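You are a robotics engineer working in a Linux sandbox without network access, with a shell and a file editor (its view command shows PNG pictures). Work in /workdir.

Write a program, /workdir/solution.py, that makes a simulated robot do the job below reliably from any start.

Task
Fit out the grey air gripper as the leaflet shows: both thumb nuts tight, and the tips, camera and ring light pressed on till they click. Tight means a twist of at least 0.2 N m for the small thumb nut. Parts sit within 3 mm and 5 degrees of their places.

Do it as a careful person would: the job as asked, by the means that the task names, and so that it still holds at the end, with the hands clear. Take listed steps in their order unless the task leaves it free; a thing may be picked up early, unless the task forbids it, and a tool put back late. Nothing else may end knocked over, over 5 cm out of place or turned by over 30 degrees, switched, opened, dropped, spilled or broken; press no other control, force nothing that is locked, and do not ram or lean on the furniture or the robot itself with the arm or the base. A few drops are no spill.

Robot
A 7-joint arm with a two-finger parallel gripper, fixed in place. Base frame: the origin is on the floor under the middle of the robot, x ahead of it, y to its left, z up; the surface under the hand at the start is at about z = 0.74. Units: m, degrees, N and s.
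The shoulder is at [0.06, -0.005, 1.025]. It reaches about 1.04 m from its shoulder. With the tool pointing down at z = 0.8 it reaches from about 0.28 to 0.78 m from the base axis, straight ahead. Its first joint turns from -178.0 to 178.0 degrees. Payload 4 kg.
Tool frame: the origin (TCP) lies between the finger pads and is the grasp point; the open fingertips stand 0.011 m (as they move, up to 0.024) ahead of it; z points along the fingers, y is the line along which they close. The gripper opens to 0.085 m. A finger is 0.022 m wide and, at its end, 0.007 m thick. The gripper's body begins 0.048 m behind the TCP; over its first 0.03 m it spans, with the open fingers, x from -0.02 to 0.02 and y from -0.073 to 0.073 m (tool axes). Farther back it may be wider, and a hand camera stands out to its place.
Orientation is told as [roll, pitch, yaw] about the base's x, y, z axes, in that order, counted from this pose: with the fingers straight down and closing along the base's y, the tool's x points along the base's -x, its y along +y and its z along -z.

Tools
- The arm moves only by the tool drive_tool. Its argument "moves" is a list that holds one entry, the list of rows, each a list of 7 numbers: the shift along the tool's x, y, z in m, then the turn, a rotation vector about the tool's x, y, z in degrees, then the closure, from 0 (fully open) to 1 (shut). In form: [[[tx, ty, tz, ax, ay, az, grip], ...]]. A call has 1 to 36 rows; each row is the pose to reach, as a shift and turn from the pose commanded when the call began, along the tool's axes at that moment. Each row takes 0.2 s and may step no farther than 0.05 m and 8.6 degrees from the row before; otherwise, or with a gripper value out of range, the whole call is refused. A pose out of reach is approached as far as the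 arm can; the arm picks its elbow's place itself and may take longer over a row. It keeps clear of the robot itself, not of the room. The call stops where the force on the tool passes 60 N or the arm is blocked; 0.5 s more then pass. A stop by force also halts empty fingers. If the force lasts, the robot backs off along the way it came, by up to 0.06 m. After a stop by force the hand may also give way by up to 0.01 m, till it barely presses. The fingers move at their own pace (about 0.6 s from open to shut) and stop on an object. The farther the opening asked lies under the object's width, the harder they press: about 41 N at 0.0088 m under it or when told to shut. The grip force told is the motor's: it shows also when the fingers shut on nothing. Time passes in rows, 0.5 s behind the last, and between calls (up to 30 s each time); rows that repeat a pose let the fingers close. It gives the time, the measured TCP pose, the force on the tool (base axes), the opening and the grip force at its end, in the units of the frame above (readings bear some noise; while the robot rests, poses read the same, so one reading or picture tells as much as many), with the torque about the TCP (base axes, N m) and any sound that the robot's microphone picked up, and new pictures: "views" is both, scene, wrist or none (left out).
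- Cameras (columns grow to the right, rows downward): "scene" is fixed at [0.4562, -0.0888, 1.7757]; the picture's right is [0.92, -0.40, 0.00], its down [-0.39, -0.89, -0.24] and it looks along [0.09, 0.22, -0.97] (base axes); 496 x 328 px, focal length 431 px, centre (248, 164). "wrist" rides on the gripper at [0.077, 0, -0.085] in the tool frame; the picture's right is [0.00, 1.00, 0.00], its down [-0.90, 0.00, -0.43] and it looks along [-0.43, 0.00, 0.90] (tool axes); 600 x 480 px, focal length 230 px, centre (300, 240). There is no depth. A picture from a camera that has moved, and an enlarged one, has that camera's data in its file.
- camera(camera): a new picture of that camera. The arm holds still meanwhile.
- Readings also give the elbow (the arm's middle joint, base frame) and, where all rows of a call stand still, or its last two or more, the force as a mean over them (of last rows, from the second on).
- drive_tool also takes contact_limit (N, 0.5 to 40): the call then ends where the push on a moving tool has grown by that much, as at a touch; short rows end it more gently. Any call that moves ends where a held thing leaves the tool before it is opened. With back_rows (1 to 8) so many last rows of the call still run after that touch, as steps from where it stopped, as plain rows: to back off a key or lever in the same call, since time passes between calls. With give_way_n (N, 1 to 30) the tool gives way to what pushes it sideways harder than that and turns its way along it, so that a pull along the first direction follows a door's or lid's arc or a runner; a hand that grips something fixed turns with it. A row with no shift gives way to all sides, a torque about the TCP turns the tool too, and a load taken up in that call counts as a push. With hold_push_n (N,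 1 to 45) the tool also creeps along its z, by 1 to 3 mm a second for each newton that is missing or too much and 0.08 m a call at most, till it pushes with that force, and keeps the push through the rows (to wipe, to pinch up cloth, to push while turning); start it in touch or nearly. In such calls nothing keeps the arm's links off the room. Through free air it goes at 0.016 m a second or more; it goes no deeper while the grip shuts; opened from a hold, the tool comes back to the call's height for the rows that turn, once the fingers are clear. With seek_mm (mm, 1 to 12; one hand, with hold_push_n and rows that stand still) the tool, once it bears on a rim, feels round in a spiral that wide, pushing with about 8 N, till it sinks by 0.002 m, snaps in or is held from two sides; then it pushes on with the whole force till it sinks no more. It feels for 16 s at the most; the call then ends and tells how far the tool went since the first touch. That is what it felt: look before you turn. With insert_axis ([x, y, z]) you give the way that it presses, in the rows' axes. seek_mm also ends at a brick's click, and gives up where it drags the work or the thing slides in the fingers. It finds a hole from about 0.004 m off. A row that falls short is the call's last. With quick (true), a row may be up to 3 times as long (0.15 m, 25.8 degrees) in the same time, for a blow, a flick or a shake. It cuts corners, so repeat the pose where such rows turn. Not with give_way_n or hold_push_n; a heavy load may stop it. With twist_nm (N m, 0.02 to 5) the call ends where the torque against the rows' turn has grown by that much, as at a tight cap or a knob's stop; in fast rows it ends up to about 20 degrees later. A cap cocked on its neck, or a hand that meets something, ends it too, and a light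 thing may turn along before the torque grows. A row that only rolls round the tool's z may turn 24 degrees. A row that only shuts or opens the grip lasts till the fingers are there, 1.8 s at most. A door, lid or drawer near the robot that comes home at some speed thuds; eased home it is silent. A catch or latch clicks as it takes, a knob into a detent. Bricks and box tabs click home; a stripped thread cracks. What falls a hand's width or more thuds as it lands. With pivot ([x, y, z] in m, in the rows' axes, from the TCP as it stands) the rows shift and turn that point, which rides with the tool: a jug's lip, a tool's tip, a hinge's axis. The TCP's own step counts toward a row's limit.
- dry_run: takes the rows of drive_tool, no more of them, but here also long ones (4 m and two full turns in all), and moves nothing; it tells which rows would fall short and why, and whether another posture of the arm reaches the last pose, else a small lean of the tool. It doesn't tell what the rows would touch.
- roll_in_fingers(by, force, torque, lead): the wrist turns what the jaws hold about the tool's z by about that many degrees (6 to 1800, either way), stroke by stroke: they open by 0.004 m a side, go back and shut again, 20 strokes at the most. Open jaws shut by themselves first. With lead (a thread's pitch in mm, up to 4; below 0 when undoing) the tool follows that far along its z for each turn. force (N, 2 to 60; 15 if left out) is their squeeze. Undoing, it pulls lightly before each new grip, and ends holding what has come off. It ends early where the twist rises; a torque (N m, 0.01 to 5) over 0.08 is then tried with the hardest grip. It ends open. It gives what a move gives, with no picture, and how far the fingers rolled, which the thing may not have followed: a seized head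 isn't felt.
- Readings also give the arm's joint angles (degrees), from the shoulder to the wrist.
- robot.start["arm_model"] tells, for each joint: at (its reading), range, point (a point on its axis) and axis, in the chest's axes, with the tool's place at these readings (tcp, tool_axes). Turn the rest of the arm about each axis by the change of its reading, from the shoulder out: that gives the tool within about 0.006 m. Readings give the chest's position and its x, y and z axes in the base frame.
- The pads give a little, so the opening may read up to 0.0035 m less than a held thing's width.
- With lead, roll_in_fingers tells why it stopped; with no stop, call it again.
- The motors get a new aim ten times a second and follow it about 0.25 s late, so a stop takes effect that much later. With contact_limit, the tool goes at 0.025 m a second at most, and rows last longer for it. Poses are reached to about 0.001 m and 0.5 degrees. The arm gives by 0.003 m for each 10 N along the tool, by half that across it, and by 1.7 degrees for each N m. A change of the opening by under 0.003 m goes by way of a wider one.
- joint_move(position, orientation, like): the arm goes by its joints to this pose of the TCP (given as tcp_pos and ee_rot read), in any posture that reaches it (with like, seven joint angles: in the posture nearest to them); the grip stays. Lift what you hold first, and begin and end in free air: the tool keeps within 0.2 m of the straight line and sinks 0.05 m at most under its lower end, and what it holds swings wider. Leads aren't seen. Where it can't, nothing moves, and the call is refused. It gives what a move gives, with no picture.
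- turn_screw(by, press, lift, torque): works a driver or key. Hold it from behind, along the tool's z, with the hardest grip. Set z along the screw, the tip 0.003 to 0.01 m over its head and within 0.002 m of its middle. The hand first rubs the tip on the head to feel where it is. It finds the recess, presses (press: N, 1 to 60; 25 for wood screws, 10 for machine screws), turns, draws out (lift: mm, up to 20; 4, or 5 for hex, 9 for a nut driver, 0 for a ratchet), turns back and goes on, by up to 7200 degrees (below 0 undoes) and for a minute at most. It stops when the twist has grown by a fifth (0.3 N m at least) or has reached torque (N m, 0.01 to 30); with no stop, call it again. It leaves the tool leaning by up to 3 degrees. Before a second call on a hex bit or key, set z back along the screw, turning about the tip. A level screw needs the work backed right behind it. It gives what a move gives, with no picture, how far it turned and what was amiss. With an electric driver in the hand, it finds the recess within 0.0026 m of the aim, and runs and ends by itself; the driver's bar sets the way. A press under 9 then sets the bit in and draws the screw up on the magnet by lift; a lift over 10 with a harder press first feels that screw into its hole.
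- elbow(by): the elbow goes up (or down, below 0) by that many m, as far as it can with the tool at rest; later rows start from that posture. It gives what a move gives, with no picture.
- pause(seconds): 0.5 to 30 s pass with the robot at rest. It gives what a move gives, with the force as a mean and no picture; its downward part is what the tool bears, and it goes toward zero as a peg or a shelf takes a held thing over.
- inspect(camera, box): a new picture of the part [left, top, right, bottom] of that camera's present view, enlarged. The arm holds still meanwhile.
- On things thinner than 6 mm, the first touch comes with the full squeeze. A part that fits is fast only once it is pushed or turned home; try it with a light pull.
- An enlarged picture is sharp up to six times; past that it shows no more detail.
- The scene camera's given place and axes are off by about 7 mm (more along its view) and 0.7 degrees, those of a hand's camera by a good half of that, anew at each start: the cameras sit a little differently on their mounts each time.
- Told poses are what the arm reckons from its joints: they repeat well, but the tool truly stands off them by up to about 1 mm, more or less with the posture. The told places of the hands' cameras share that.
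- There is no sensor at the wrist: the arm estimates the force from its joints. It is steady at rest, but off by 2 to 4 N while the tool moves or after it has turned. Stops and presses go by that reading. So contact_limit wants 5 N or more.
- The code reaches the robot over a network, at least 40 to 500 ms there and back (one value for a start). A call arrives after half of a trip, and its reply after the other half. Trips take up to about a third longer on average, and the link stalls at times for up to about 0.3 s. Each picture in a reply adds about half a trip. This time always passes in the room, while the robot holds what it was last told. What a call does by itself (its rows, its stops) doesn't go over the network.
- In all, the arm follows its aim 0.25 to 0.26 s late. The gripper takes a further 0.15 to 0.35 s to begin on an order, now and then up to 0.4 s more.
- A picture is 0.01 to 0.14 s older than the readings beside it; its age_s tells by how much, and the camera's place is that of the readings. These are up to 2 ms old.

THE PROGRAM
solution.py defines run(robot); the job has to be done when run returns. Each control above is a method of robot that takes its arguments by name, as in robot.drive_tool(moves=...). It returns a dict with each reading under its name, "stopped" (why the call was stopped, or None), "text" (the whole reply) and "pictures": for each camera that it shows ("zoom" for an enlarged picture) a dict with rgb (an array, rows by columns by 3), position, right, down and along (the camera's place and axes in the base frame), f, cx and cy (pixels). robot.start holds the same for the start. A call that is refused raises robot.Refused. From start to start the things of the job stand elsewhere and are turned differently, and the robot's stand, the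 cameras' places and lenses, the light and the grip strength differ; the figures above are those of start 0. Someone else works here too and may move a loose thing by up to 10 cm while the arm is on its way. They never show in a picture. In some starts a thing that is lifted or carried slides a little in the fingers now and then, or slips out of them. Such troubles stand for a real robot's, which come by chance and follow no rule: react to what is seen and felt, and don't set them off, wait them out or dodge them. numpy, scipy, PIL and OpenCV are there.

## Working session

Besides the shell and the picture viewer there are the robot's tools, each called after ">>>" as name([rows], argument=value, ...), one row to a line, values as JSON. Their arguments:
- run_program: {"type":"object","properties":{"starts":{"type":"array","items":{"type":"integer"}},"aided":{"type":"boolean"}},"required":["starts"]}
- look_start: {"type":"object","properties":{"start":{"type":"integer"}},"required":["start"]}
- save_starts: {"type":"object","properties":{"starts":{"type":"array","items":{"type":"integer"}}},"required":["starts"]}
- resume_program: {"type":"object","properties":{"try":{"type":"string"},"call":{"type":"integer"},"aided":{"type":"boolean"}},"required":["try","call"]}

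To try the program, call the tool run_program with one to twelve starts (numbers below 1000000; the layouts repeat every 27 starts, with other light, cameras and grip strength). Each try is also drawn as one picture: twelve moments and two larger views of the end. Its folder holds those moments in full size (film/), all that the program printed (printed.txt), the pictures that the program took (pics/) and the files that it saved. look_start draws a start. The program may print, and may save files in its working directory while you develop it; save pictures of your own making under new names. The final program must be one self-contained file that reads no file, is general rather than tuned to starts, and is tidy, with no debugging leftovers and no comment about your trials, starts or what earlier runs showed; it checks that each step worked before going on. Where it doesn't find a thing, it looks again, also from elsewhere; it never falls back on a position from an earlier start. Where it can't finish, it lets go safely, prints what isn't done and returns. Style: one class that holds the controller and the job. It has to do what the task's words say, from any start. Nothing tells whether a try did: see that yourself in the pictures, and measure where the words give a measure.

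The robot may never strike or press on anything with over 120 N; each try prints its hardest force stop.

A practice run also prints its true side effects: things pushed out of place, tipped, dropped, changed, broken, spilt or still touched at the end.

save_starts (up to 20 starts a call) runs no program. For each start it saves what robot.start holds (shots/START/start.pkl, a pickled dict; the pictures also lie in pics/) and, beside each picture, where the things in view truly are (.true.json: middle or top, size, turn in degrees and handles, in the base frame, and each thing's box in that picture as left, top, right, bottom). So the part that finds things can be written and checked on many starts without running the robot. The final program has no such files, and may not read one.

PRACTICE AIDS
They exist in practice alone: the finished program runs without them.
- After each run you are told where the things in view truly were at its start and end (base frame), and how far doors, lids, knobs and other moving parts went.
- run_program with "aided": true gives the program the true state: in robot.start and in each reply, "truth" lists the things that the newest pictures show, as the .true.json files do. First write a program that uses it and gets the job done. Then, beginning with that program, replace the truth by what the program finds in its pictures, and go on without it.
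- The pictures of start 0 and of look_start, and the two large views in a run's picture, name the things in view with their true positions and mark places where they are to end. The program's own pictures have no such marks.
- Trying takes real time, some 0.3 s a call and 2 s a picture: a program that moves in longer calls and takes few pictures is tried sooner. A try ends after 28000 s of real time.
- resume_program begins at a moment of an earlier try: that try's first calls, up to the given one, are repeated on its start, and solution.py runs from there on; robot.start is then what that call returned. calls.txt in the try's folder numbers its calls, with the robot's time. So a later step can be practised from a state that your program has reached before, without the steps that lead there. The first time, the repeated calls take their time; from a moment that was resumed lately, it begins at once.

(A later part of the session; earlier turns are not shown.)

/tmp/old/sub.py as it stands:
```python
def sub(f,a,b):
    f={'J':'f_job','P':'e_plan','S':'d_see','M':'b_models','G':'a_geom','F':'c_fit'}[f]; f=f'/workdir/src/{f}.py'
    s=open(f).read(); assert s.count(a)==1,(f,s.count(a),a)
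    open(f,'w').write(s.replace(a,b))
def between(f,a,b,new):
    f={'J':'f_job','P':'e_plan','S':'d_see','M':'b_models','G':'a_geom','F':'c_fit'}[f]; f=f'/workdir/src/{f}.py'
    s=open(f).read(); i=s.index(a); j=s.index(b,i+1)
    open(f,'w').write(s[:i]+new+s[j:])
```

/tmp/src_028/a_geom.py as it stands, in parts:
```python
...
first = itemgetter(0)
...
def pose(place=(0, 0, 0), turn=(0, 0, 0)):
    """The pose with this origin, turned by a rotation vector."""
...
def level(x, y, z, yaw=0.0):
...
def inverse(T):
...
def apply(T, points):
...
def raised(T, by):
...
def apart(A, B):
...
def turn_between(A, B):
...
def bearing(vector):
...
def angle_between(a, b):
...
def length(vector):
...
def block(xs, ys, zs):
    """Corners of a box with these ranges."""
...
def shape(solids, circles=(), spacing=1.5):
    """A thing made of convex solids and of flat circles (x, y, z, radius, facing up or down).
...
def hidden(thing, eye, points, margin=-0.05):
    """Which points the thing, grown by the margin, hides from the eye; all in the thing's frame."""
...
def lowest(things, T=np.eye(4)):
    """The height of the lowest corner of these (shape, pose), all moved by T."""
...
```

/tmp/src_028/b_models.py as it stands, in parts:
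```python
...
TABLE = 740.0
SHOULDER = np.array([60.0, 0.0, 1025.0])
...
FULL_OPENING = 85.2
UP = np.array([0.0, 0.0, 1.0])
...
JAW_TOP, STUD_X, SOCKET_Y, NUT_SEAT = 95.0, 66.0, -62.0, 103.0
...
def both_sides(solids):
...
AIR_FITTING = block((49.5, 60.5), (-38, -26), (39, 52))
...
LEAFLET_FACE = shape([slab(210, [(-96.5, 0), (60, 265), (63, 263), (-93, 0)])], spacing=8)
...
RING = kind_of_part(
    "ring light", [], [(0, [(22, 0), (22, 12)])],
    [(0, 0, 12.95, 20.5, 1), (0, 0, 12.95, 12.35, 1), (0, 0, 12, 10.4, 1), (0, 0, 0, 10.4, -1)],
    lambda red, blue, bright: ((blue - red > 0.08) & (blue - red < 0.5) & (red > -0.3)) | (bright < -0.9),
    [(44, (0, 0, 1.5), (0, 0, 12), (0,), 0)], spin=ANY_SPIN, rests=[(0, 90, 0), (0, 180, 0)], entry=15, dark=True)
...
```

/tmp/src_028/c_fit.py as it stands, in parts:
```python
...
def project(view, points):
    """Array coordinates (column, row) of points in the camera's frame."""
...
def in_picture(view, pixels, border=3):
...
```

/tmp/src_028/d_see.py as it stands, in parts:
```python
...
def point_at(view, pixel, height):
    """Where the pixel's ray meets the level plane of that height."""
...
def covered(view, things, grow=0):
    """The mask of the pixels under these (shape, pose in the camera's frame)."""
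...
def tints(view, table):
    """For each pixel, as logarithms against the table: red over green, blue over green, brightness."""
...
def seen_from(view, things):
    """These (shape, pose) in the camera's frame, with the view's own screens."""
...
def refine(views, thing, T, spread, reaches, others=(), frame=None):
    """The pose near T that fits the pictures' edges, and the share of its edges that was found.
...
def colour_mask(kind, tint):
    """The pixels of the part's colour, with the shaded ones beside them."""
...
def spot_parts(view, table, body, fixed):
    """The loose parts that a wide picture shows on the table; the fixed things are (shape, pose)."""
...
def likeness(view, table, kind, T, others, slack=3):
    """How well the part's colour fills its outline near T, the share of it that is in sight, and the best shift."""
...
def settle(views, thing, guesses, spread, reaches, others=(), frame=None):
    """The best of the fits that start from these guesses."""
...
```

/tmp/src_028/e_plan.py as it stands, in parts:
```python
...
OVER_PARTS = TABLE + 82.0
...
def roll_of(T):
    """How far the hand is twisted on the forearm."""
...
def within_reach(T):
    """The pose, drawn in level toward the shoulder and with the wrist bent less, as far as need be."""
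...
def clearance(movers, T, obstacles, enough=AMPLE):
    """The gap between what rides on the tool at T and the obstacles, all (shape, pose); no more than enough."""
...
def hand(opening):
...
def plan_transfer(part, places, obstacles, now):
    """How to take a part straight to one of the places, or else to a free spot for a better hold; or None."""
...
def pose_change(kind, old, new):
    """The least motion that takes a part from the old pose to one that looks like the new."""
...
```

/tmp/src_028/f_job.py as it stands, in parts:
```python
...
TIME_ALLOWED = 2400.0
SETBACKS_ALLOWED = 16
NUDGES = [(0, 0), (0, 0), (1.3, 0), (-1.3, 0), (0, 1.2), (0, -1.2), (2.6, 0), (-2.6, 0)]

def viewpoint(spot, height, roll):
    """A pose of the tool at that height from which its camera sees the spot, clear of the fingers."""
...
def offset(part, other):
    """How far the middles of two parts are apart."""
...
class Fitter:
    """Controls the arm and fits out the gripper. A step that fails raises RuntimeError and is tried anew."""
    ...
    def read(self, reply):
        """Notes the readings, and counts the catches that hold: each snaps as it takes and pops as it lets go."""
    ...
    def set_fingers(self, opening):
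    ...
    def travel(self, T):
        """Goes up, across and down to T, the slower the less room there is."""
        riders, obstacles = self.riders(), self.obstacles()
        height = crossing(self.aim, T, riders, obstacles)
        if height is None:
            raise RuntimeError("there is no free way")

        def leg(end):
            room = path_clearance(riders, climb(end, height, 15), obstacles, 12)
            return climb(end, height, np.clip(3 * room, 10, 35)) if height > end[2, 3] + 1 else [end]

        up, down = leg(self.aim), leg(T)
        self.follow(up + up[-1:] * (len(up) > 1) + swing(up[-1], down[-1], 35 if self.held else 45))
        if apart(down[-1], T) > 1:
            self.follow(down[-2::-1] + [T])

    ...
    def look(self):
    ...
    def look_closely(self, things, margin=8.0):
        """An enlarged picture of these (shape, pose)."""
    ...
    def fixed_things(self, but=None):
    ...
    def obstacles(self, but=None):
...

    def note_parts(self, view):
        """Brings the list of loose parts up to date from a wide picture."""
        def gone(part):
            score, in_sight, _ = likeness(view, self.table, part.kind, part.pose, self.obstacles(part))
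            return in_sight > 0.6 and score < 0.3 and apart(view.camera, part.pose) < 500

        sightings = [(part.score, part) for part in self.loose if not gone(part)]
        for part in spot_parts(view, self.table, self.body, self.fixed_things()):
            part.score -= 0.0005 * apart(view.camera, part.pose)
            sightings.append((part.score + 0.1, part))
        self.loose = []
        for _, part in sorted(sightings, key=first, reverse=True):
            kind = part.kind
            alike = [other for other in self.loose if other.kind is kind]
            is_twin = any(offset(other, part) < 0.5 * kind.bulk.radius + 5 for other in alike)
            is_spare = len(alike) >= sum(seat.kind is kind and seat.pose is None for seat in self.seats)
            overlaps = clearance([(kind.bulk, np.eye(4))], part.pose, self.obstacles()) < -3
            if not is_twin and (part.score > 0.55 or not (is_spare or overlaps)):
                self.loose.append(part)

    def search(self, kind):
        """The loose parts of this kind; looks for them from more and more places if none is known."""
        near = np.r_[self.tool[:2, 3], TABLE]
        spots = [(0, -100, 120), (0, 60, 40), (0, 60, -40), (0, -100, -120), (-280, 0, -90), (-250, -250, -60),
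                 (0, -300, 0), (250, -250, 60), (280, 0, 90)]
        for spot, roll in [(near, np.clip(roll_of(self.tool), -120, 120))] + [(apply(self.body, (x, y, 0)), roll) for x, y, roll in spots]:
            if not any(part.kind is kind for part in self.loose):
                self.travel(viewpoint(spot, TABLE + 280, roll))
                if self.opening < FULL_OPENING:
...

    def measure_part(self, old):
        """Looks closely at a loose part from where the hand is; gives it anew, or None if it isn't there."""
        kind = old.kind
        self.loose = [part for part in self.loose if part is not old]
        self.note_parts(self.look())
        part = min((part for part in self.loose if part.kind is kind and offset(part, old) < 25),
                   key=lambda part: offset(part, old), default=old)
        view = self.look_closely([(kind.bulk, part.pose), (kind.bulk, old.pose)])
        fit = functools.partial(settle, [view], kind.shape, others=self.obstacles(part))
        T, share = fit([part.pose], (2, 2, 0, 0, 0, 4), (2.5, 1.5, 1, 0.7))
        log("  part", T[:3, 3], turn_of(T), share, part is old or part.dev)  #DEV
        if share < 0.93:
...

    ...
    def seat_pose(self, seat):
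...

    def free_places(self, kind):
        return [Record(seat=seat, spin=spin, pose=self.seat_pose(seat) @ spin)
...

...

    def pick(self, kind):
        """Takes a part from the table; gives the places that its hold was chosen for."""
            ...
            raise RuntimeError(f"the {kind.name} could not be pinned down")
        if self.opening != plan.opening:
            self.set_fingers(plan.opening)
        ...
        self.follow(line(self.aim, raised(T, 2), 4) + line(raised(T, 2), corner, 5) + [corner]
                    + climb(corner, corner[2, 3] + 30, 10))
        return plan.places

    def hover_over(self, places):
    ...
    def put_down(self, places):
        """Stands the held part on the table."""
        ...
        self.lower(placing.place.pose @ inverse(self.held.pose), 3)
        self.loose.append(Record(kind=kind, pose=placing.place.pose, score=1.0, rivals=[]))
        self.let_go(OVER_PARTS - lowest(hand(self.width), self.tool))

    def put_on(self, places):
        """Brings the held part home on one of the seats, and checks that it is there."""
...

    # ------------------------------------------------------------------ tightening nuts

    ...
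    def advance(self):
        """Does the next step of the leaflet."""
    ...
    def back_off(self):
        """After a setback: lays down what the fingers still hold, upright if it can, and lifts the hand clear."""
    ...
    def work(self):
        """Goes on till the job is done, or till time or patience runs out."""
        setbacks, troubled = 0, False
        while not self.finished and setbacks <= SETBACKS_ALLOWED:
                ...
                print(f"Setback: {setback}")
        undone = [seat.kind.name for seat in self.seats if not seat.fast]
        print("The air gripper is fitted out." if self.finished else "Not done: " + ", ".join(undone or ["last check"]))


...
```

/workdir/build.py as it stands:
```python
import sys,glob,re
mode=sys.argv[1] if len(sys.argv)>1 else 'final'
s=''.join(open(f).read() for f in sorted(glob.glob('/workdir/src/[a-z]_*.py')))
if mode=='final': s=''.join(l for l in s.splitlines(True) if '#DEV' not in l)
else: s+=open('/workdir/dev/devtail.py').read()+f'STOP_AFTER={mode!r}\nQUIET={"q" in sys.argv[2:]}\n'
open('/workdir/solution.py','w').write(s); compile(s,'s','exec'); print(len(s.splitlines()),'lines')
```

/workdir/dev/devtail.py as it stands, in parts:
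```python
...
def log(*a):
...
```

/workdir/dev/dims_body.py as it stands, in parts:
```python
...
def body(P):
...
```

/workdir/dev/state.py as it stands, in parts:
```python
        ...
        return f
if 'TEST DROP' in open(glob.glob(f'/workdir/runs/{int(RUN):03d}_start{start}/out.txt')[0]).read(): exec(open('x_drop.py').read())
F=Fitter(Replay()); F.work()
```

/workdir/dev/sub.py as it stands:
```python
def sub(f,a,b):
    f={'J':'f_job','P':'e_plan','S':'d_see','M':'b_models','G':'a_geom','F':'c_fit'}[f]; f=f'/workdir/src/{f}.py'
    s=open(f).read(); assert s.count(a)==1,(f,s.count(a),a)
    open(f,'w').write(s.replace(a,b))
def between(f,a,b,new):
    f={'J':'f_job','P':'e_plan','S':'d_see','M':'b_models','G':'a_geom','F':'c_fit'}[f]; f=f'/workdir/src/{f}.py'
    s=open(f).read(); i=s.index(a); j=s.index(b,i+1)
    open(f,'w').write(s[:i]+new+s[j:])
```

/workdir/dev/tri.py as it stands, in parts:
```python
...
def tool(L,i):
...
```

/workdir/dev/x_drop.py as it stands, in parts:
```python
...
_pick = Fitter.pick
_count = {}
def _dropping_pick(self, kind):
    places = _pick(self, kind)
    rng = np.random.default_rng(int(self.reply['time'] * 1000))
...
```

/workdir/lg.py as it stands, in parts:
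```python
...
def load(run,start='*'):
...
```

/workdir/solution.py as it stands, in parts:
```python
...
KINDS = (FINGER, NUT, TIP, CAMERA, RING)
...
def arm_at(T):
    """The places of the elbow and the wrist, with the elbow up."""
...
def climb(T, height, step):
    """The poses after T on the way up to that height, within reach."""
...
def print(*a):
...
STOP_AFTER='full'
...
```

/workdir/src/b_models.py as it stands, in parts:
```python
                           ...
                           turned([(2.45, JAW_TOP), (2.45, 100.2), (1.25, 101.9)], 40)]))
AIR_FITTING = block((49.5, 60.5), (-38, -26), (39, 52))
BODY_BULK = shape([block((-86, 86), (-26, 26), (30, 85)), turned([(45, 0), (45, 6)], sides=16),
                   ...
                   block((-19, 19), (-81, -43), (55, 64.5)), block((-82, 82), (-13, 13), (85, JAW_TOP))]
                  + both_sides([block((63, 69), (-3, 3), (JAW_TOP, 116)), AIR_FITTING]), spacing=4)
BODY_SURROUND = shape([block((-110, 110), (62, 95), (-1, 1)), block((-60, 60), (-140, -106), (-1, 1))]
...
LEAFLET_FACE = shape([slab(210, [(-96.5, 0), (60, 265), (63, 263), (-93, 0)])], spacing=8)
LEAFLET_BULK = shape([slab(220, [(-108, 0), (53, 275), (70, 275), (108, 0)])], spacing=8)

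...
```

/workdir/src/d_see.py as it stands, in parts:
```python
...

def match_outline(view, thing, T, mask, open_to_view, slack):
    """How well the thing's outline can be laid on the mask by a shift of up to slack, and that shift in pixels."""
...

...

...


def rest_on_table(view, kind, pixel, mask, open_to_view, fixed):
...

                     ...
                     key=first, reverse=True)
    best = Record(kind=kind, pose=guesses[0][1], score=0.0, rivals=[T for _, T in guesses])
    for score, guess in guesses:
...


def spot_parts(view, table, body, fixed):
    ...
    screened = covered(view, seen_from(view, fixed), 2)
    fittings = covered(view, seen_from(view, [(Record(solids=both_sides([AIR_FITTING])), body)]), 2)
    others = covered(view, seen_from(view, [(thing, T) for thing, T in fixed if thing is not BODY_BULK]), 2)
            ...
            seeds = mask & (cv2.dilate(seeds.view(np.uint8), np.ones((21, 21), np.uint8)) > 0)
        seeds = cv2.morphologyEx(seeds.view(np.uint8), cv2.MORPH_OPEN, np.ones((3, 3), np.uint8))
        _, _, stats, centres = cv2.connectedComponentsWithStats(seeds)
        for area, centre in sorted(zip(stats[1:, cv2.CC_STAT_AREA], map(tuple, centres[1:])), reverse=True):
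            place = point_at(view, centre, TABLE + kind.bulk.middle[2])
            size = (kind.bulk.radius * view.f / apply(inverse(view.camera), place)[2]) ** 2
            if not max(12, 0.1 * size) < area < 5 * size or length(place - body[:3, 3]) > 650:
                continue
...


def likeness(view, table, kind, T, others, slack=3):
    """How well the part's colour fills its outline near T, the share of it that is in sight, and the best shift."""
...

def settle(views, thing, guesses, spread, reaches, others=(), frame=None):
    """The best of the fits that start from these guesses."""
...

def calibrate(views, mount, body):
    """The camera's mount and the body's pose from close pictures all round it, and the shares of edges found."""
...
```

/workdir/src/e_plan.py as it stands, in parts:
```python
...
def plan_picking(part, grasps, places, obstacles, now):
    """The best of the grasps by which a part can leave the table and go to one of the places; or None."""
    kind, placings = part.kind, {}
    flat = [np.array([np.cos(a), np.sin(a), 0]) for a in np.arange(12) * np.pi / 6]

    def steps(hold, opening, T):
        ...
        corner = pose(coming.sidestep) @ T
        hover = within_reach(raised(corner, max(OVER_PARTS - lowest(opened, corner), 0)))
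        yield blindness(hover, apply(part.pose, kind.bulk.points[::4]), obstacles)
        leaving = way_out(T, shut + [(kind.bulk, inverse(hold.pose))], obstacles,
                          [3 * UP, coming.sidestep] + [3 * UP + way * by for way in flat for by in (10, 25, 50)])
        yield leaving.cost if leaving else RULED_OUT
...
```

View /workdir/m.png

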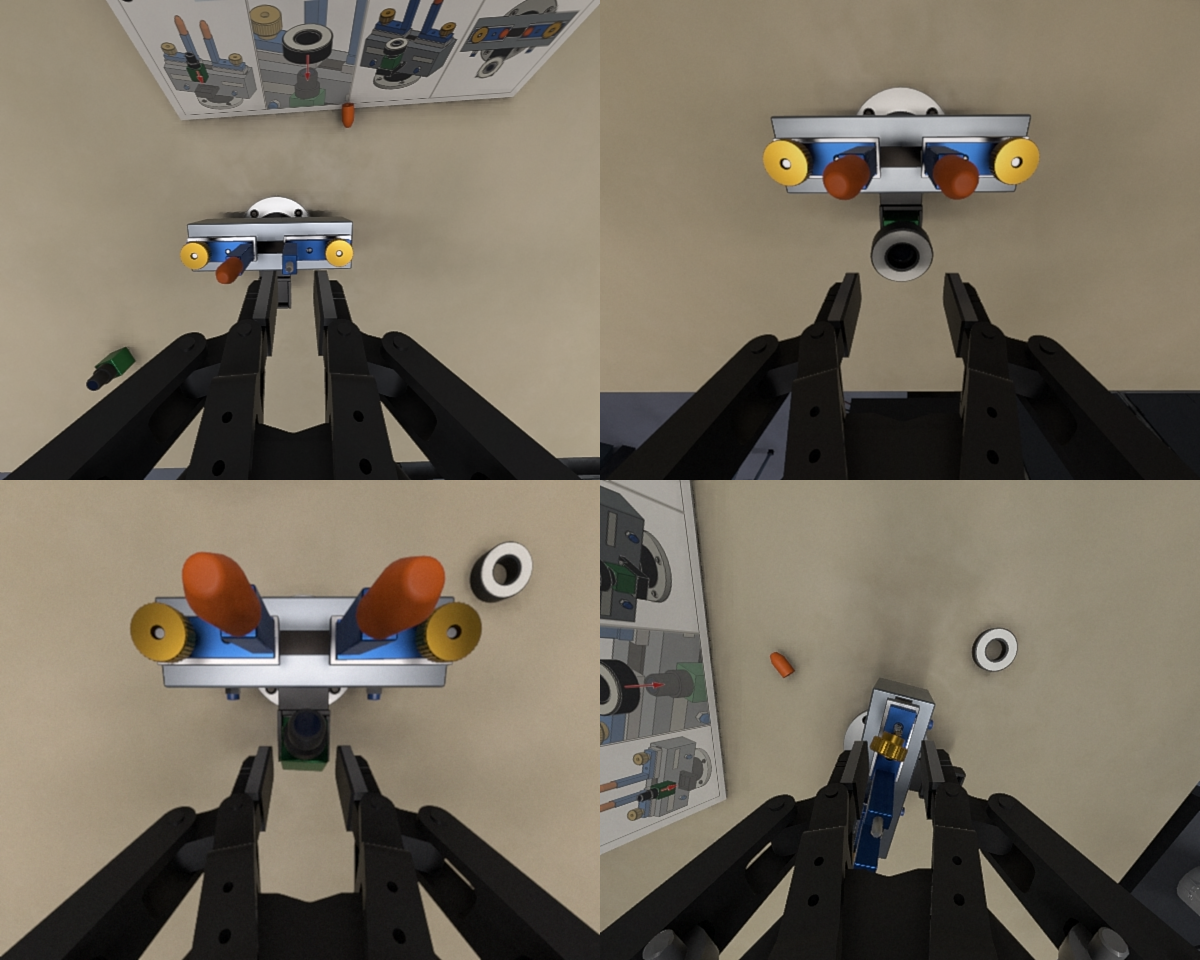

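```bash
cd /workdir/dev && export OMP_NUM_THREADS=1 OPENBLAS_NUM_THREADS=1 && python - <<'E'
from sub import *
# ---- seeing
sub('S','''def match_outline(''','''def blobs(mask):
    """(area, centre) of the mask's patches, the largest first."""
    _, _, stats, centres = cv2.connectedComponentsWithStats(
        cv2.morphologyEx(mask.view(np.uint8), cv2.MORPH_OPEN, np.ones((3, 3), np.uint8)))
    return sorted(zip(stats[1:, cv2.CC_STAT_AREA], centres[1:]), key=first, reverse=True)


def match_outline(''')
between('S','        seeds = cv2.morphologyEx(seeds.view','            place = point_at(view, centre','''        for area, centre in blobs(seeds):
''')
sub('S','length(place - body[:3, 3]) > 650','length(place - SHOULDER) > 1040')
between('S','def likeness(','def settle(','''def is_missing(view, table, part, others):
    """Whether the picture shows the part's place well, and the part isn't there."""
    kind, screens = part.kind, seen_from(view, others)
    points = apply(inverse(view.camera) @ part.pose, kind.bulk.points)
    in_sight = in_picture(view, project(view, points)) & (points[:, 2] > 30) & (length(points) < 500)
    for screen, S in screens:
        in_sight &= ~hidden(screen, inverse(S)[:3, 3], apply(inverse(S), points), -0.6)
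    return (in_sight.mean() > 0.6
            and match_outline(view, kind.bulk, part.pose, *part_masks(view, table, kind, others), 3)[0] < 0.3)


''')
sub('S','''def blobs(mask):''','''def part_masks(view, table, kind, others):
    """The pixels that may show the part, and those that would show it if it were there."""
    tint, screened = tints(view, table), covered(view, seen_from(view, others), 1)
    mask = (colour_mask(kind, tint) & ~screened) | (kind.colour(*tint) & (kind is not RING))
    return mask, mask | ~screened


def blobs(mask):''')
sub('S','''def calibrate(''','''def stray_points(views, table, kind, lookalikes):
    """Points at which three or more pictures show the part's colour outside the lookalikes, the likeliest first."""
    rays = [(view.camera[:3, 3], point_at(view, centre, TABLE) - view.camera[:3, 3]) for view in views for _, centre
            in blobs(kind.colour(*tints(view, table)) & ~covered(view, seen_from(view, lookalikes), 2))[:6]]
    eyes, ways = np.reshape(rays, (-1, 2, 3)).transpose(1, 0, 2)
    across = np.eye(3) - ways[:, None] * ways[:, :, None] / length(ways)[:, None, None] ** 2

    def meeting(index):
        return np.linalg.solve(across[index].sum(0), np.einsum("nij,nj->i", across[index], eyes[index]))

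    found = []
    for pair in map(list, itertools.combinations(range(len(rays)), 2)):
        if angle_between(*ways[pair]) > 12 and -8 < meeting(pair)[2] - TABLE < 190:
            close = length(np.einsum("nij,nj->ni", across, meeting(pair) - eyes)) < 0.35 * kind.bulk.radius + 2
            if close.sum() >= 3 and close[pair].all():
                found.append((close.sum(), meeting(close)))
    return [point for _, point in sorted(found, key=first, reverse=True)]


def stray_poses(views, table, kind, point, others):
    """The poses about this point, turned any way, in which the part's outline best fits the pictures."""
    masks = [part_masks(view, table, kind, others) for view in views]
    axes = np.vstack([view.camera[:3, :2].T * view.f / apply(inverse(view.camera), point)[2] for view in views])
    guesses = []
    for turn in Rotation.random(100 + 8 * kind.spin, 0).as_rotvec(degrees=True):
        T = pose(point, turn) @ pose(-kind.bulk.middle)
        scores, shifts = zip(*(match_outline(view, kind.bulk, T, *mask, 0.6 * kind.bulk.radius)
                               for view, mask in zip(views, masks)))
        shift = np.linalg.lstsq(axes, np.ravel(shifts), rcond=None)[0]
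        guesses.append((np.mean(scores) - 0.01 * length(axes @ shift - np.ravel(shifts)), pose(shift) @ T))
    return [T for _, T in heapq.nlargest(10, guesses, key=first)]


def calibrate(''')
sub('S','''    fittings = covered(view, seen_from(view, [(Record(solids=both_sides([AIR_FITTING])), body)]), 2)''',
'''    fittings = covered(view, seen_from(view, [(AIR_FITTINGS, body)]), 2)''')
sub('M','''AIR_FITTING = block((49.5, 60.5), (-38, -26), (39, 52))''','''AIR_FITTINGS = shape(both_sides([block((49.5, 60.5), (-38, -26), (39, 52))]))''')
sub('M','''+ both_sides([block((63, 69), (-3, 3), (JAW_TOP, 116)), AIR_FITTING]), spacing=4)''','''+ both_sides([block((63, 69), (-3, 3), (JAW_TOP, 116))]) + AIR_FITTINGS.solids, spacing=4)''')
sub('M','[(-108, 0), (53, 275)','[(-101, 0), (53, 275)')
sub('S','''score=0.0, rivals=''','''score=0.0, stray=False, rivals=''')
# ---- planning
sub('P','''        hover = within_reach(raised(corner, max(OVER_PARTS - lowest(opened, corner), 0)))''',
'''        hover = within_reach(raised(corner, max(max(OVER_PARTS, top + 12) - lowest(opened, corner), 0)))''')
sub('P','''    kind, placings = part.kind, {}
''','''    kind, placings = part.kind, {}
    top = apply(part.pose, kind.bulk.corners)[:, 2].max()
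''')
sub('P','[3 * UP, coming.sidestep] + [3 * UP + way','[3 * UP, 25 * UP, coming.sidestep] + [3 * UP + way')
# ---- job
sub('J','score=1.0, rivals=[])','score=1.0, stray=False, rivals=[])')
between('J','    def note_parts(self, view):','            part.score -=','''    def note_parts(self, view):
        """Brings the list of loose parts up to date from a wide picture."""
        sightings = [(part.score, part) for part in self.loose
                     if part.stray or not is_missing(view, self.table, part, self.obstacles(part))]
        strays = [(part.kind.bulk, part.pose) for part in self.loose if part.stray]
        for part in spot_parts(view, self.table, self.body, self.fixed_things() + strays):
''')
between('J','    def search(self, kind):','    def measure_part','''    def look_from(self, spot, height, roll):
        """A wide picture of the spot, from that height or as much higher as the hand needs."""
        while clearance(hand(FULL_OPENING), viewpoint(spot, height, roll), self.obstacles(), 25) < 25:
            height += 20
        self.travel(viewpoint(spot, height, roll))
        if self.opening < FULL_OPENING:
            self.set_fingers(FULL_OPENING)
        return self.look()

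    def known(self, kind):
        """The loose parts of this kind, the best to take first."""
        return sorted((part for part in self.loose if part.kind is kind),
                      key=lambda part: (not part.stray, part.score < 0.3, apart(part.pose, self.body)))

    def search(self, kind):
        """Looks from more and more places till each part of this kind is clearly seen, wherever it lies."""
        spots = [(np.r_[self.tool[:2, 3], TABLE], np.clip(roll_of(self.tool), -120, 120))]
        spots += [(apply(self.body, (x, y, 0)), roll) for x, y, roll in LOOKOUTS]
        spots += [(apply(level(*SHOULDER[:2], TABLE, bearing(self.body[:3, 3] - SHOULDER) + yaw), (700, 0, 0)), 0)
                  for yaw in (40, 75, 0, -40, -75)]
        views, examined = [], []
        for spot, roll in spots:
            if sum(part.score > 0.45 for part in self.known(kind)) >= len(self.free_seats(kind)):
                return
            views.append(self.look_from(spot, TABLE + 280, roll))
            self.note_parts(views[-1])
            if kind is RING:
                points = [self.seat_pose(seat)[:3, 3] + 10 * UP for seat in self.free_seats(kind) if len(views) > 4]
            else:
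                alike = [seat for seat in self.seats if seat.kind is kind and seat.pose is not None]
                alike += [part for part in self.known(kind) if part.score > 0.45]
                points = stray_points(views, self.table, kind, [(kind.bulk, part.pose) for part in alike]
                                      + [(LEAFLET_FACE, self.leaflet), (AIR_FITTINGS, self.body)])
            points = [point for point in points if all(length(point - other) > 25 for other in examined)]
            if points and len(examined) < 4:
                examined.append(points[0])
                self.examine(kind, points[0])

    def examine(self, kind, point):
        """Looks from three sides for a part that lies anyhow about this point, and notes it if it is there."""
        wide, close = [], []
        for roll in np.array([100, 0, -100]) * np.sign(roll_of(self.tool) or 1):
            wide.append(self.look_from(point, max(point[2] + 90, TABLE + 130), roll))
            close.append(self.look_closely([(kind.bulk, pose(point - kind.bulk.middle))], 0.7 * kind.bulk.radius + 4))
        self.loose = [part for part in self.loose if part.kind is not kind or part.score > 0.45]
        seat = min(self.free_seats(kind), key=lambda seat: length(self.seat_pose(seat)[:3, 3] - point))
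        home, others = self.seat_pose(seat), self.obstacles()
        guesses = stray_poses(wide, self.table, kind, point, others)
        guesses += [raised(home, by) for by in (0, 5, 10, 15) if length(home[:3, 3] - point) < 40]
        T, share = settle(close, kind.shape, guesses, (3, 3, 3, 12, 12, 12), (5, 4, 3, 2, 1.5, 1, 0.7), others)
        log("  stray", apply(inverse(self.body), point), apply(inverse(self.body) @ T, kind.bulk.middle), angle_between(T[:3, 2], UP), share)  #DEV
        if share < 0.6:
            return
        if apart(T, home) < 2 and turn_between(pose_change(kind, home, T), np.eye(4)) < 4:
            seat.pose = home
        else:
            self.loose.append(Record(kind=kind, pose=T, score=2.0, stray=True))

''')
sub('J','''        kind = old.kind
        self.loose = [part for part in self.loose if part is not old]
        self.note_parts''','''        kind = old.kind
        self.loose = [part for part in self.loose if part is not old]
        if old.stray:
            old.pose, share = refine([self.look_closely([(kind.bulk, old.pose)])], kind.shape, old.pose,
                                     (1, 1, 0.3, 0, 0, 0), (2, 1.5, 1, 0.7), self.obstacles())
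            log("  stray again", share)  #DEV
            self.loose += [old] * (share > 0.5)
            return old if share > 0.5 else None
        self.note_parts''')
between('J','    def free_places(self, kind):','    def pick(','''    def free_seats(self, kind):
        return [seat for seat in self.seats if seat.kind is kind and seat.pose is None]

    def choose(self, kind):
        """A part to take next and the plan for it: one of this kind, or else a neighbour that is in its way."""
        parts = self.known(kind)
        places = [Record(seat=seat, spin=spin, pose=self.seat_pose(seat) @ spin)
                  for seat in self.free_seats(kind) for spin in kind.spins]
        for part in parts + [other for other in self.loose if other.kind is not kind and offset(other, parts[0]) < 90]:
            plan = plan_transfer(part, places * (part.kind is kind), self.obstacles(part), self.tool)
            if plan:
                return part, plan
        self.forget(kind)
        raise RuntimeError(f"the hand can't get at the {kind.name}")

''')
sub('J','''    def search(self, kind):''','''    def forget(self, kind):
        self.loose = [part for part in self.loose if part.kind is not kind]

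    def search(self, kind):''')
sub('J','''NUDGES =''','''LOOKOUTS = [(0, -100, 120), (0, 60, 40), (0, 60, -40), (0, -100, -120), (-280, 0, -90), (-250, -250, -60),
            (0, -300, 0), (250, -250, 60), (280, 0, 90)]
NUDGES =''')
E
grep -n "free_places\|likeness" ../src/*.py *.py | cut -c1-80; sed -n '/def pick/,/could not be pinned/p' ../src/f_job.py | cut -c1-130
```

```text
    def pick(self, kind):
        """Takes a part from the table; gives the places that its hold was chosen for."""
        for _ in range(6):
            planned, plan = self.choose(kind)
            log("pick", planned.kind.name, planned.pose[:3, 3], "cost", plan.cost, "w", plan.hold.width, "lean", angle_between(pla
            if self.opening > plan.opening:
                self.set_fingers(plan.opening)
            self.travel(plan.hover)
            expected, part = planned.pose, self.measure_part(planned)
            if not part:
                continue
            T = pose_change(part.kind, expected, part.pose) @ plan.tool
            if (apart(T, plan.tool) < min(plan.room, 3) and turn_between(T, plan.tool) < 4
                    and clearance(hand(plan.opening), T, self.obstacles(part)) > 0.6 * plan.room):
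                break
        else:
            raise RuntimeError(f"the {kind.name} could not be pinned down")
```

```bash
cd /workdir/dev && export OMP_NUM_THREADS=1 OPENBLAS_NUM_THREADS=1 && sed -i 's/part.score > 0.45/part.score > CLEARLY/' ../src/f_job.py && python - <<'E'
from sub import *
sub('J','SETBACKS_ALLOWED = 16\n','SETBACKS_ALLOWED, SETBACKS_IN_A_ROW = 20, 7\nCLEARLY = 0.38\n')
between('J','    def pick(self, kind):','        if self.opening != plan.opening:','''    def close_in(self, kind):
        """Hovers over the next part to take; gives it with the plan, or None if it isn't as the plan needs it."""
        planned, plan = self.choose(kind)
        log("pick", planned.kind.name, planned.pose[:3, 3], "cost", plan.cost, "w", plan.hold.width, "lean", angle_between(plan.tool[:3, 2], -UP), "roll", roll_of(plan.tool), "room", plan.room, plan.way_in, plan.way_out, "direct" if plan.places[0].seat else "REGRASP")  #DEV
        if self.opening > plan.opening:
            self.set_fingers(plan.opening)
        self.travel(plan.hover)
        expected, part = planned.pose, self.measure_part(planned)
        if not part:
            return None
        T = pose_change(part.kind, expected, part.pose) @ plan.tool
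        if (apart(T, plan.tool) > min(plan.room, 3) or turn_between(T, plan.tool) > 4
                or clearance(hand(plan.opening), T, self.obstacles(part)) < 0.6 * plan.room):
            return None
        plan.tool = T
        return part, plan

    def pick(self, part, plan):
        """Takes up the part that the hand hovers over."""
        T = plan.tool
''')
sub('J','''                    + climb(corner, corner[2, 3] + 30, 10))
        return plan.places
''','''                    + climb(corner, corner[2, 3] + 30, 10))
''')
between('J','''        for _ in range(6):
            places = self.pick(kind)''','    # ------------------------------------------------------------------ tightening','''        vacancies = wanted = len(self.free_seats(kind))
        misses = 0
        for _ in range(12):
            if len(self.known(kind)) < wanted:
                self.search(kind)
                wanted = min(len(self.known(kind)), vacancies)
            if len(self.free_seats(kind)) < vacancies:
                return
            if not wanted:
                raise RuntimeError(f"no {kind.name} was found")
            if found := self.close_in(kind):
                part, plan = found
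                self.pick(part, plan)
                if plan.places[0].seat:
                    return self.put_on(plan.places)
                self.put_down(plan.places)
            misses = 0 if found else misses + 1
            if misses % 4 == 3:
                self.forget(kind)
        raise RuntimeError(f"no good hold on the {kind.name} was found")

''')
sub('J','''        riders, obstacles = self.riders(), self.obstacles()
        height = crossing''','''        if length(1000 * np.array(self.reply["elbow"]) - arm_at(self.tool)[0]) > 150:
            before = self.tool, self.reply  #DEV
            self.read(self.robot.elbow(by=0.3))
            log("elbow", before[1]["joint angles"], self.reply["joint angles"], apart(self.tool, before[0]), self.reply["time"] - before[1]["time"], length(1000 * np.array(self.reply["elbow"]) - arm_at(self.tool)[0]))  #DEV
            self.aim = self.tool
        riders, obstacles = self.riders(), self.obstacles()
        height = crossing''')
between('J','        setbacks, troubled = 0, False','        undone = ','''        setbacks, in_a_row = 0, 0
        while not self.finished and in_a_row <= SETBACKS_IN_A_ROW:
            try:
                if in_a_row:
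                    self.back_off()
                if setbacks >= SETBACKS_ALLOWED or in_a_row == SETBACKS_IN_A_ROW or self.reply["time"] > TIME_ALLOWED:
                    break
                if STOP_AFTER == "survey" and self.surveyed: return  #DEV
                self.advance()
                in_a_row = 0
            except (RuntimeError, self.robot.Refused) as setback:
                setbacks, in_a_row = setbacks + 1, in_a_row + 1
                print(f"Setback: {setback}")
''')
s=open('x_drop.py').read()
s=s.replace('''def _dropping_pick(self, kind):
    places = _pick(self, kind)''','''def _dropping_pick(self, part, plan):
    _pick(self, part, plan); kind, places = part.kind, plan.places''')
open('x_drop.py','w').write(s)
E
cat > mkresume.py <<'E'
# appends a hook that restores the Fitter's state when resuming
import glob,pickle,base64,sys,numpy as np
S={}
for f in glob.glob('/tmp/state_*.pkl'):
    _,run,st,i=f[:-4].split('_')
    if int(run)<28: continue
    L=pickle.load(open(f'/workdir/runs/{int(run):03d}_start{st}/log.pkl','rb'))
    if 'time' in L[int(i)-1][2]:
        d=pickle.load(open(f,'rb')); S[f]=(L[int(i)-1][2].get('tcp_pos',[9,9,9]),d)
open('/workdir/solution.py','a').write(f'''
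import base64
_S = pickle.loads(base64.b64decode({base64.b64encode(pickle.dumps(S))!r}))
_init = Fitter.__init__
def _resumed(self, robot):
    if 'wrist' not in (robot.start.get('pictures') or {{}}): robot.start = {{**robot.start, 'pictures': robot.camera(camera='wrist')['pictures']}}
    _init(self, robot)
    d = min(_S.values(), key=lambda s: length(np.subtract(s[0], robot.start['tcp_pos'])))[1]; K = {{k.name: k for k in KINDS}}
    self.body, self.leaflet, self.mount, self.table = (d[k] for k in 'body leaflet mount table'.split())
    self.loose = [Record(kind=K[n], pose=T, score=s, rivals=[], stray=False, dev=0) for n, T, s in d['loose']]
    for s, (T, f) in zip(self.seats, d['seats']): s.pose, s.fast = T, f
    self.surveyed, self.opening = True, self.width
    self.catches = sum(s.fast and s.kind.snaps for s in self.seats)
    self.n0 = sum(s.fast for s in self.seats)
    self.back_off()
Fitter.__init__ = _resumed
_adv = Fitter.advance
def _advance(self):
    if sum(s.fast for s in self.seats) > self.n0: self.finished = True
    else: _adv(self)
Fitter.advance = _advance
MAX_CALLS = 220
''')
E
cd .. && python build.py full q && python dev/mkresume.py && sed -n '200,203p' runs/028_start3/calls.txt | cut -c1-150; python - <<'E'
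import pickle
L=pickle.load(open('/workdir/runs/028_start3/log.pkl','rb')); print(L[200][2]['time'])
E
```

```text
1761 lines
200 458.8 s drive_tool
201 459.8 s drive_tool
202 461.0 s drive_tool
203 463.1 s drive_tool
458.8
```

>>> resume_program(try="028_start3", call=200, aided=true)

```text
start 3: the program ran to its end; ended at 513 s after 25 calls; force stops 0; side effects: none; picture: runs/029_start3/film.png
truly, at the start (base frame, m): gripper finger middle [0.568, 0.287, 0.773], turned -144.0 degrees; gripper finger middle [0.499, -0.153, 0.773], turned -76.0 degrees; small thumb nut middle [0.714, 0.067, 0.747], turned -29.0 degrees; rubber tip middle [0.382, 0.002, 0.753], turned 30.0 degrees; small thumb nut middle [0.534, -0.017, 0.747], turned 110.0 degrees; rubber tip middle [0.673, -0.168, 0.753], turned 152.0 degrees; small camera middle [0.498, 0.198, 0.767], turned -115.0 degrees; ring light middle [0.405, -0.11, 0.746], turned 78.0 degrees
truly, at the end (base frame, m): gripper finger middle [0.6, -0.147, 0.868], turned -90.0 degrees; gripper finger middle [0.6, -0.052, 0.868], turned 90.0 degrees; small thumb nut middle [0.6, -0.034, 0.85], turned -65.0 degrees; rubber tip middle [0.382, 0.002, 0.753], turned 30.0 degrees; small thumb nut middle [0.601, -0.144, 0.85], turned 171.0 degrees; rubber tip middle [0.673, -0.168, 0.753], turned 152.0 degrees; small camera middle [0.498, 0.198, 0.767], turned -115.0 degrees; ring light middle [0.405, -0.11, 0.746], turned 78.0 degrees; leaflet middle [0.888, 0.008, 0.873], turned -91.0 degrees
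elf)
          ~~~~^^^^^^
  File "solution.py", line 1673, in advance
    self.fit(due[0].kind)
    ~~~~~~~~^^^^^^^^^^^^^
  File "solution.py", line 1575, in fit
    if found := self.close_in(kind):
                ~~~~~~~~~~~~~^^^^^^
  File "solution.py", line 1426, in close_in
    expected, part = planned.pose, self.measure_part(planned)
                                   ~~~~~~~~~~~~~~~~~^^^^^^^^^
  File "solution.py", line 1311, in measure_part
    self.loose += [old] * (share > 0.5)
                  ~~~~~~^~~~~~~~~~~~~~~
TypeError: can't multiply sequence by non-int of type 'numpy.bool'
```

```bash
cd /workdir; cut -c1-200 runs/029_*/out.txt | head -50
```

```text
[21 492s]   stray [ 45.99   0.11 115.35] [ 44.3    0.57 109.03] 0.71 0.79
[21 492s] pick thumb nut [ 600.97 -143.59  841.58] cost 2.35 w 26 lean 0.71 roll -81.81 room 5.89 [0. 0. 3.] [-50.   0.   3.] direct
[25 512s]   stray again 0.97
Traceback (most recent call last):
  File "solution.py", line 1755, in run
    Fitter(_Proxy(robot)).work()
    ~~~~~~~~~~~~~~~~~~~~~~~~~~^^
  File "solution.py", line 1707, in work
    self.advance()
    ~~~~~~~~~~~~^^
  File "solution.py", line 1781, in _advance
    else: _adv(self)
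          ~~~~^^^^^^
  File "solution.py", line 1673, in advance
    self.fit(due[0].kind)
    ~~~~~~~~^^^^^^^^^^^^^
  File "solution.py", line 1575, in fit
    if found := self.close_in(kind):
                ~~~~~~~~~~~~~^^^^^^
  File "solution.py", line 1426, in close_in
    expected, part = planned.pose, self.measure_part(planned)
                                   ~~~~~~~~~~~~~~~~~^^^^^^^^^
  File "solution.py", line 1311, in measure_part
    self.loose += [old] * (share > 0.5)
                  ~~~~~~^~~~~~~~~~~~~~~
TypeError: can't multiply sequence by non-int of type 'numpy.bool'
```

```bash
cd /workdir/dev && python - <<'E'
from sub import *
sub('J','''            self.loose += [old] * (share > 0.5)
            return old if share > 0.5 else None
''','''            if share < 0.5:
                return None
            self.loose.append(old)
            return old
''')
E
cd .. && python build.py full q && python dev/mkresume.py
```

```text
1763 lines
```

>>> resume_program(try="028_start3", call=200, aided=true)

```text
start 3: the program ran to its end; ended at 770 s after 109 calls; force stops 0; side effects: none; picture: runs/030_start3/film.png
truly, at the start (base frame, m): gripper finger middle [0.568, 0.287, 0.773], turned -144.0 degrees; gripper finger middle [0.499, -0.153, 0.773], turned -76.0 degrees; small thumb nut middle [0.714, 0.067, 0.747], turned -29.0 degrees; rubber tip middle [0.382, 0.002, 0.753], turned 30.0 degrees; small thumb nut middle [0.534, -0.017, 0.747], turned 110.0 degrees; rubber tip middle [0.673, -0.168, 0.753], turned 152.0 degrees; small camera middle [0.498, 0.198, 0.767], turned -115.0 degrees; ring light middle [0.405, -0.11, 0.746], turned 78.0 degrees
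truly, at the end (base frame, m): gripper finger middle [0.6, -0.147, 0.868], turned -90.0 degrees; gripper finger middle [0.6, -0.052, 0.868], turned 90.0 degrees; small thumb nut middle [0.6, -0.034, 0.85], turned -65.0 degrees; rubber tip middle [0.382, 0.002, 0.753], turned 30.0 degrees; small thumb nut middle [0.6, -0.166, 0.85], turned 155.0 degrees; rubber tip middle [0.673, -0.168, 0.753], turned 152.0 degrees; small camera middle [0.498, 0.198, 0.767], turned -115.0 degrees; ring light middle [0.405, -0.11, 0.746], turned 78.0 degrees; leaflet middle [0.888, 0.008, 0.873], turned -91.0 degrees
The air gripper is fitted out.
```

>>> resume_program(try="028_start42", call=219, aided=true)

```text
start 42: the program ran to its end; ended at 929 s after 220 calls; force stops 0; side effects: none; picture: runs/031_start42/film.png
truly, at the start (base frame, m): gripper finger middle [0.68, -0.231, 0.773], turned 111.0 degrees; gripper finger middle [0.42, -0.325, 0.773], turned 138.0 degrees; small thumb nut middle [0.736, 0.215, 0.747], turned -166.0 degrees; rubber tip middle [0.446, 0.035, 0.753], turned -129.0 degrees; small thumb nut middle [0.505, -0.058, 0.747], turned 125.0 degrees; rubber tip middle [0.717, -0.157, 0.753], turned 146.0 degrees; small camera middle [0.779, 0.137, 0.767], turned -154.0 degrees; ring light middle [0.515, -0.24, 0.746], turned -8.0 degrees
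truly, at the end (base frame, m): gripper finger middle [0.6, -0.148, 0.868], turned -91.0 degrees; gripper finger middle [0.6, -0.052, 0.868], turned 90.0 degrees; small thumb nut middle [0.603, -0.156, 0.855], turned 164.0 degrees; rubber tip middle [0.446, 0.035, 0.753], turned -129.0 degrees; small thumb nut middle [0.6, -0.034, 0.85], turned 95.0 degrees; rubber tip middle [0.733, -0.169, 0.747], turned 49.0 degrees; small camera middle [0.779, 0.137, 0.767], turned -154.0 degrees; ring light middle [0.515, -0.24, 0.746], turned -8.0 degrees; leaflet middle [0.908, -0.17, 0.873], turned -84.0 degrees
Setback: no good hold on the thumb nut was found @127
^^^^^^^^^^^^^^^^^^^^^^^^^^^^^^^^^^^^^^^^^^^^^^^^^^^^^^^^^
  File "solution.py", line 1104, in follow
    if self.drive(path + path[-1:], **options):
       ~~~~~~~~~~^^^^^^^^^^^^^^^^^^^^^^^^^^^^^
  File "solution.py", line 1079, in drive
    self.read(self.robot.drive_tool(moves=[moves], **options))
              ~~~~~~~~~~~~~~~~~~~~~^^^^^^^^^^^^^^^^^^^^^^^^^^
  File "solution.py", line 1745, in f
    if len(_LOG) > MAX_CALLS or _time.process_time() > 900: raise Exception('dev limit')
                                                            ^^^^^^^^^^^^^^^^^^^^^^^^^^^^
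Exception: dev limit
```

>>> resume_program(try="028_start5", call=358, aided=true)

```text
start 5: the program ran to its end; ended at 1074 s after 41 calls; force stops 0; side effects: none; picture: runs/032_start5/film.png
truly, at the start (base frame, m): gripper finger middle [0.79, 0.312, 0.773], turned -4.0 degrees; gripper finger middle [0.643, -0.355, 0.773], turned -38.0 degrees; small thumb nut middle [0.548, 0.061, 0.747], turned -173.0 degrees; rubber tip middle [0.596, 0.289, 0.753], turned 89.0 degrees; small thumb nut middle [0.557, -0.061, 0.747], turned 152.0 degrees; rubber tip middle [0.653, -0.119, 0.753], turned 30.0 degrees; small camera middle [0.631, -0.038, 0.767], turned 67.0 degrees; ring light middle [0.769, -0.171, 0.746], turned -105.0 degrees
truly, at the end (base frame, m): gripper finger middle [0.7, 0.048, 0.868], turned 90.0 degrees; gripper finger middle [0.7, -0.048, 0.868], turned -89.0 degrees; small thumb nut middle [0.7, 0.066, 0.85], turned 163.0 degrees; rubber tip middle [0.7, 0.022, 0.903], turned 90.0 degrees; small thumb nut middle [0.7, -0.066, 0.85], turned 135.0 degrees; rubber tip middle [0.699, -0.022, 0.903], turned 31.0 degrees; small camera middle [0.642, 0.0, 0.826], turned -3.0 degrees; ring light middle [0.769, -0.171, 0.746], turned -105.0 degrees; leaflet middle [0.979, -0.085, 0.873], turned -80.0 degrees
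Setback: the hand can't get at the camera @8
Setback: the hand can't get at the camera @13
Setback: the hand can't get at the camera @18
Setback: the hand can't get at the camera @23
Setback: the hand can't get at the camera @28
Setback: the hand can't get at the camera @33
Setback: the hand can't get at the camera @38
Not done: camera, ring light
```

>>> resume_program(try="028_start39", call=388, aided=true)

```text
start 39: the program ran to its end; ended at 1059 s after 71 calls; force stops 0; side effects: none; picture: runs/033_start39/film.png
truly, at the start (base frame, m): gripper finger middle [0.506, 0.064, 0.773], turned 77.0 degrees; gripper finger middle [0.671, -0.272, 0.773], turned -51.0 degrees; small thumb nut middle [0.64, 0.115, 0.747], turned 160.0 degrees; rubber tip middle [0.551, 0.142, 0.753], turned 66.0 degrees; small thumb nut middle [0.745, 0.073, 0.747], turned -47.0 degrees; rubber tip middle [0.742, -0.307, 0.753], turned -69.0 degrees; small camera middle [0.51, 0.246, 0.767], turned 23.0 degrees; ring light middle [0.656, -0.157, 0.746], turned -154.0 degrees
truly, at the end (base frame, m): gripper finger middle [0.7, 0.048, 0.868], turned 90.0 degrees; gripper finger middle [0.7, -0.048, 0.868], turned -90.0 degrees; small thumb nut middle [0.7, 0.066, 0.85], turned 81.0 degrees; rubber tip middle [0.7, 0.022, 0.903], turned 65.0 degrees; small thumb nut middle [0.7, -0.066, 0.85], turned -81.0 degrees; rubber tip middle [0.7, -0.022, 0.903], turned 178.0 degrees; small camera middle [0.51, 0.246, 0.767], turned 23.0 degrees; ring light middle [0.499, -0.16, 0.746], turned -135.0 degrees; leaflet middle [0.956, -0.088, 0.873], turned -87.0 degrees
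The air gripper is fitted out.
```

```bash
cd /workdir; for r in 030 031 032 033; do echo == $r; grep -E "stray|pick|elbow|Setb|grip|held|!" runs/${r}_*/out.txt | cut -c1-180 | head -14; done
```

```text
== 030
[23 499s]   stray [ 44.36   1.85 118.48] [69.59 -0.43 99.38] 15.04 0.57
[46 557s] pick thumb nut [ 513.94 -149.7   752.8 ] cost 10.11 w 26 lean 30.00 roll -149.66 room 5.09 [-14.98  -0.85   3.  ] [-8.66  5.    3.  ] REGRASP
[69 601s]   stray [ 46.32  -0.   114.64] [ 44.43   0.18 109.41] 0.76 0.78
[69 601s] pick thumb nut [ 600.68 -143.61  841.96] cost 2.49 w 26 lean 0.76 roll -80.91 room 6.00 [0. 0. 3.] [ 0.  0. 25.] direct
[73 618s]   stray again 0.96
[76 623s]   grip 26.10 [0.58 0.1  0.19] [1.8, -0.5, 0.2]
[80 628s]   held [ 0.   -0.49 -0.02] [-0.   0.6  0. ] 0.97
[104 763s]    ! ['out of reach, approached as far as the arm can: row 1']
[104 763s] elbow [-44.4, 56.9, -62.6, 72.9, 49.9, 78.0, -56.2] [-25.2, 43.2, -15.7, 73.9, 12.2, 64.3, -32.1] 0.30 2.50 47.70
The air gripper is fitted out.
== 031
[9 530s] pick thumb nut [ 650.84 -204.4   752.8 ] cost 0.95 w 26 lean 0.00 roll -2.16 room 6.00 [0. 0. 3.] [0. 0. 3.] REGRASP
[11 536s]    ! ['out of reach, approached as far as the arm can: row 1']
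[11 536s] elbow [-54.3, 54.3, -96.2, 83.5, 54.5, 98.7, 73.0] [-31.9, 23.8, -27.5, 84.3, 10.6, 74.7, 110.7] 0.50 3.10 58.55
[20 553s] pick thumb nut [ 669.72 -206.48  752.8 ] cost 0.80 w 26 lean 0.00 roll 22.19 room 6.00 [0. 0. 3.] [0. 0. 3.] REGRASP
[30 571s] pick thumb nut [ 669.19 -209.4   752.8 ] cost 0.91 w 26 lean 0.00 roll 5.18 room 6.00 [0. 0. 3.] [0. 0. 3.] REGRASP
[41 592s] pick thumb nut [ 669.34 -208.55  752.8 ] cost 0.86 w 26 lean 0.00 roll 12.85 room 6.00 [0. 0. 3.] [0. 0. 3.] REGRASP
[51 610s] pick thumb nut [ 668.67 -211.12  752.8 ] cost 0.94 w 26 lean 0.00 roll -0.26 room 6.00 [0. 0. 3.] [0. 0. 3.] REGRASP
[61 629s] pick thumb nut [ 669.67 -207.59  752.8 ] cost 0.86 w 26 lean 0.00 roll 12.51 room 6.00 [0. 0. 3.] [0. 0. 3.] REGRASP
[72 649s] pick thumb nut [ 650.45 -204.91  752.8 ] cost 0.95 w 26 lean 0.00 roll -2.10 room 6.00 [0. 0. 3.] [0. 0. 3.] REGRASP
[82 669s] pick thumb nut [ 650.79 -205.14  752.8 ] cost 0.92 w 26 lean 0.00 roll 3.20 room 6.00 [0. 0. 3.] [0. 0. 3.] REGRASP
[92 688s] pick thumb nut [ 650.58 -203.56  752.8 ] cost 0.97 w 26 lean 0.00 roll -4.45 room 6.00 [0. 0. 3.] [0. 0. 3.] REGRASP
[102 708s] pick thumb nut [ 658.87 -208.4   740.  ] cost 0.82 w 26 lean 0.00 roll 19.65 room 6.00 [0. 0. 3.] [0. 0. 3.] direct
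[112 726s] pick thumb nut [ 669.43 -205.87  752.8 ] cost 0.81 w 26 lean 0.00 roll 21.86 room 6.00 [0. 0. 3.] [0. 0. 3.] REGRASP
[122 745s] pick thumb nut [ 670.33 -206.36  752.8 ] cost 0.80 w 26 lean 0.00 roll 22.23 room 6.00 [0. 0. 3.] [0. 0. 3.] REGRASP
== 032
Setback: the hand can't get at the camera @8
Setback: the hand can't get at the camera @13
Setback: the hand can't get at the camera @18
Setback: the hand can't get at the camera @23
Setback: the hand can't get at the camera @28
Setback: the hand can't get at the camera @33
Setback: the hand can't get at the camera @38
== 033
[6 938s] pick rubber tip [861.07 -94.56 747.5 ] cost 5.25 w 15 lean 15.00 roll 9.51 room 6.00 [0. 0. 3.] [-10.   0.   3.] REGRASP
[11 946s] pick rubber tip [863.34 -90.75 747.5 ] cost 10.54 w 15 lean 21.86 roll 15.31 room 4.21 [0. 0. 3.] [ 0.  0. 25.] REGRASP
[18 964s]   grip 14.70 [-0.2  -0.43  0.23] [-0.9, 0.1, -0.1]
[22 972s]   held [-1.1   0.42  1.95] [-0.   -6.95  0.  ] 0.51
[22 972s]   held again [  0.93  -0.27 -12.93] [ 0.04 38.55  0.01] 1.00
[25 977s]   held [ 0.02 -0.    0.01] [ 0.   -0.01 -0.  ] 0.89
[30 986s] pick rubber tip [ 658.77 -200.38  747.5 ] cost 8.64 w 15 lean 45.00 roll 83.72 room 6.00 [0. 0. 3.] [0. 0. 3.] REGRASP
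[38 1001s]   grip 14.70 [ 0.53 -0.07 -0.03] [-0.5, -1.0, 0.1]
[43 1012s]   held [-0.74 -0.32  0.48] [-0.   -3.92 -0.  ] 0.97
[46 1016s]   held [-0.25  0.01  0.17] [ 0.   -1.47  0.  ] 0.97
[51 1026s] pick rubber tip [ 658.77 -200.38  740.  ] cost 1.61 w 15 lean 0.00 roll -105.00 room 6.00 [0. 0. 3.] [0. 0. 3.] direct
[58 1038s]   grip 14.70 [0.59 0.17 0.63] [0.4, 0.0, -0.3]
[62 1045s]   held [ 0.29 -0.31  0.  ] [0.   2.34 0.  ] 0.95
The air gripper is fitted out.
```

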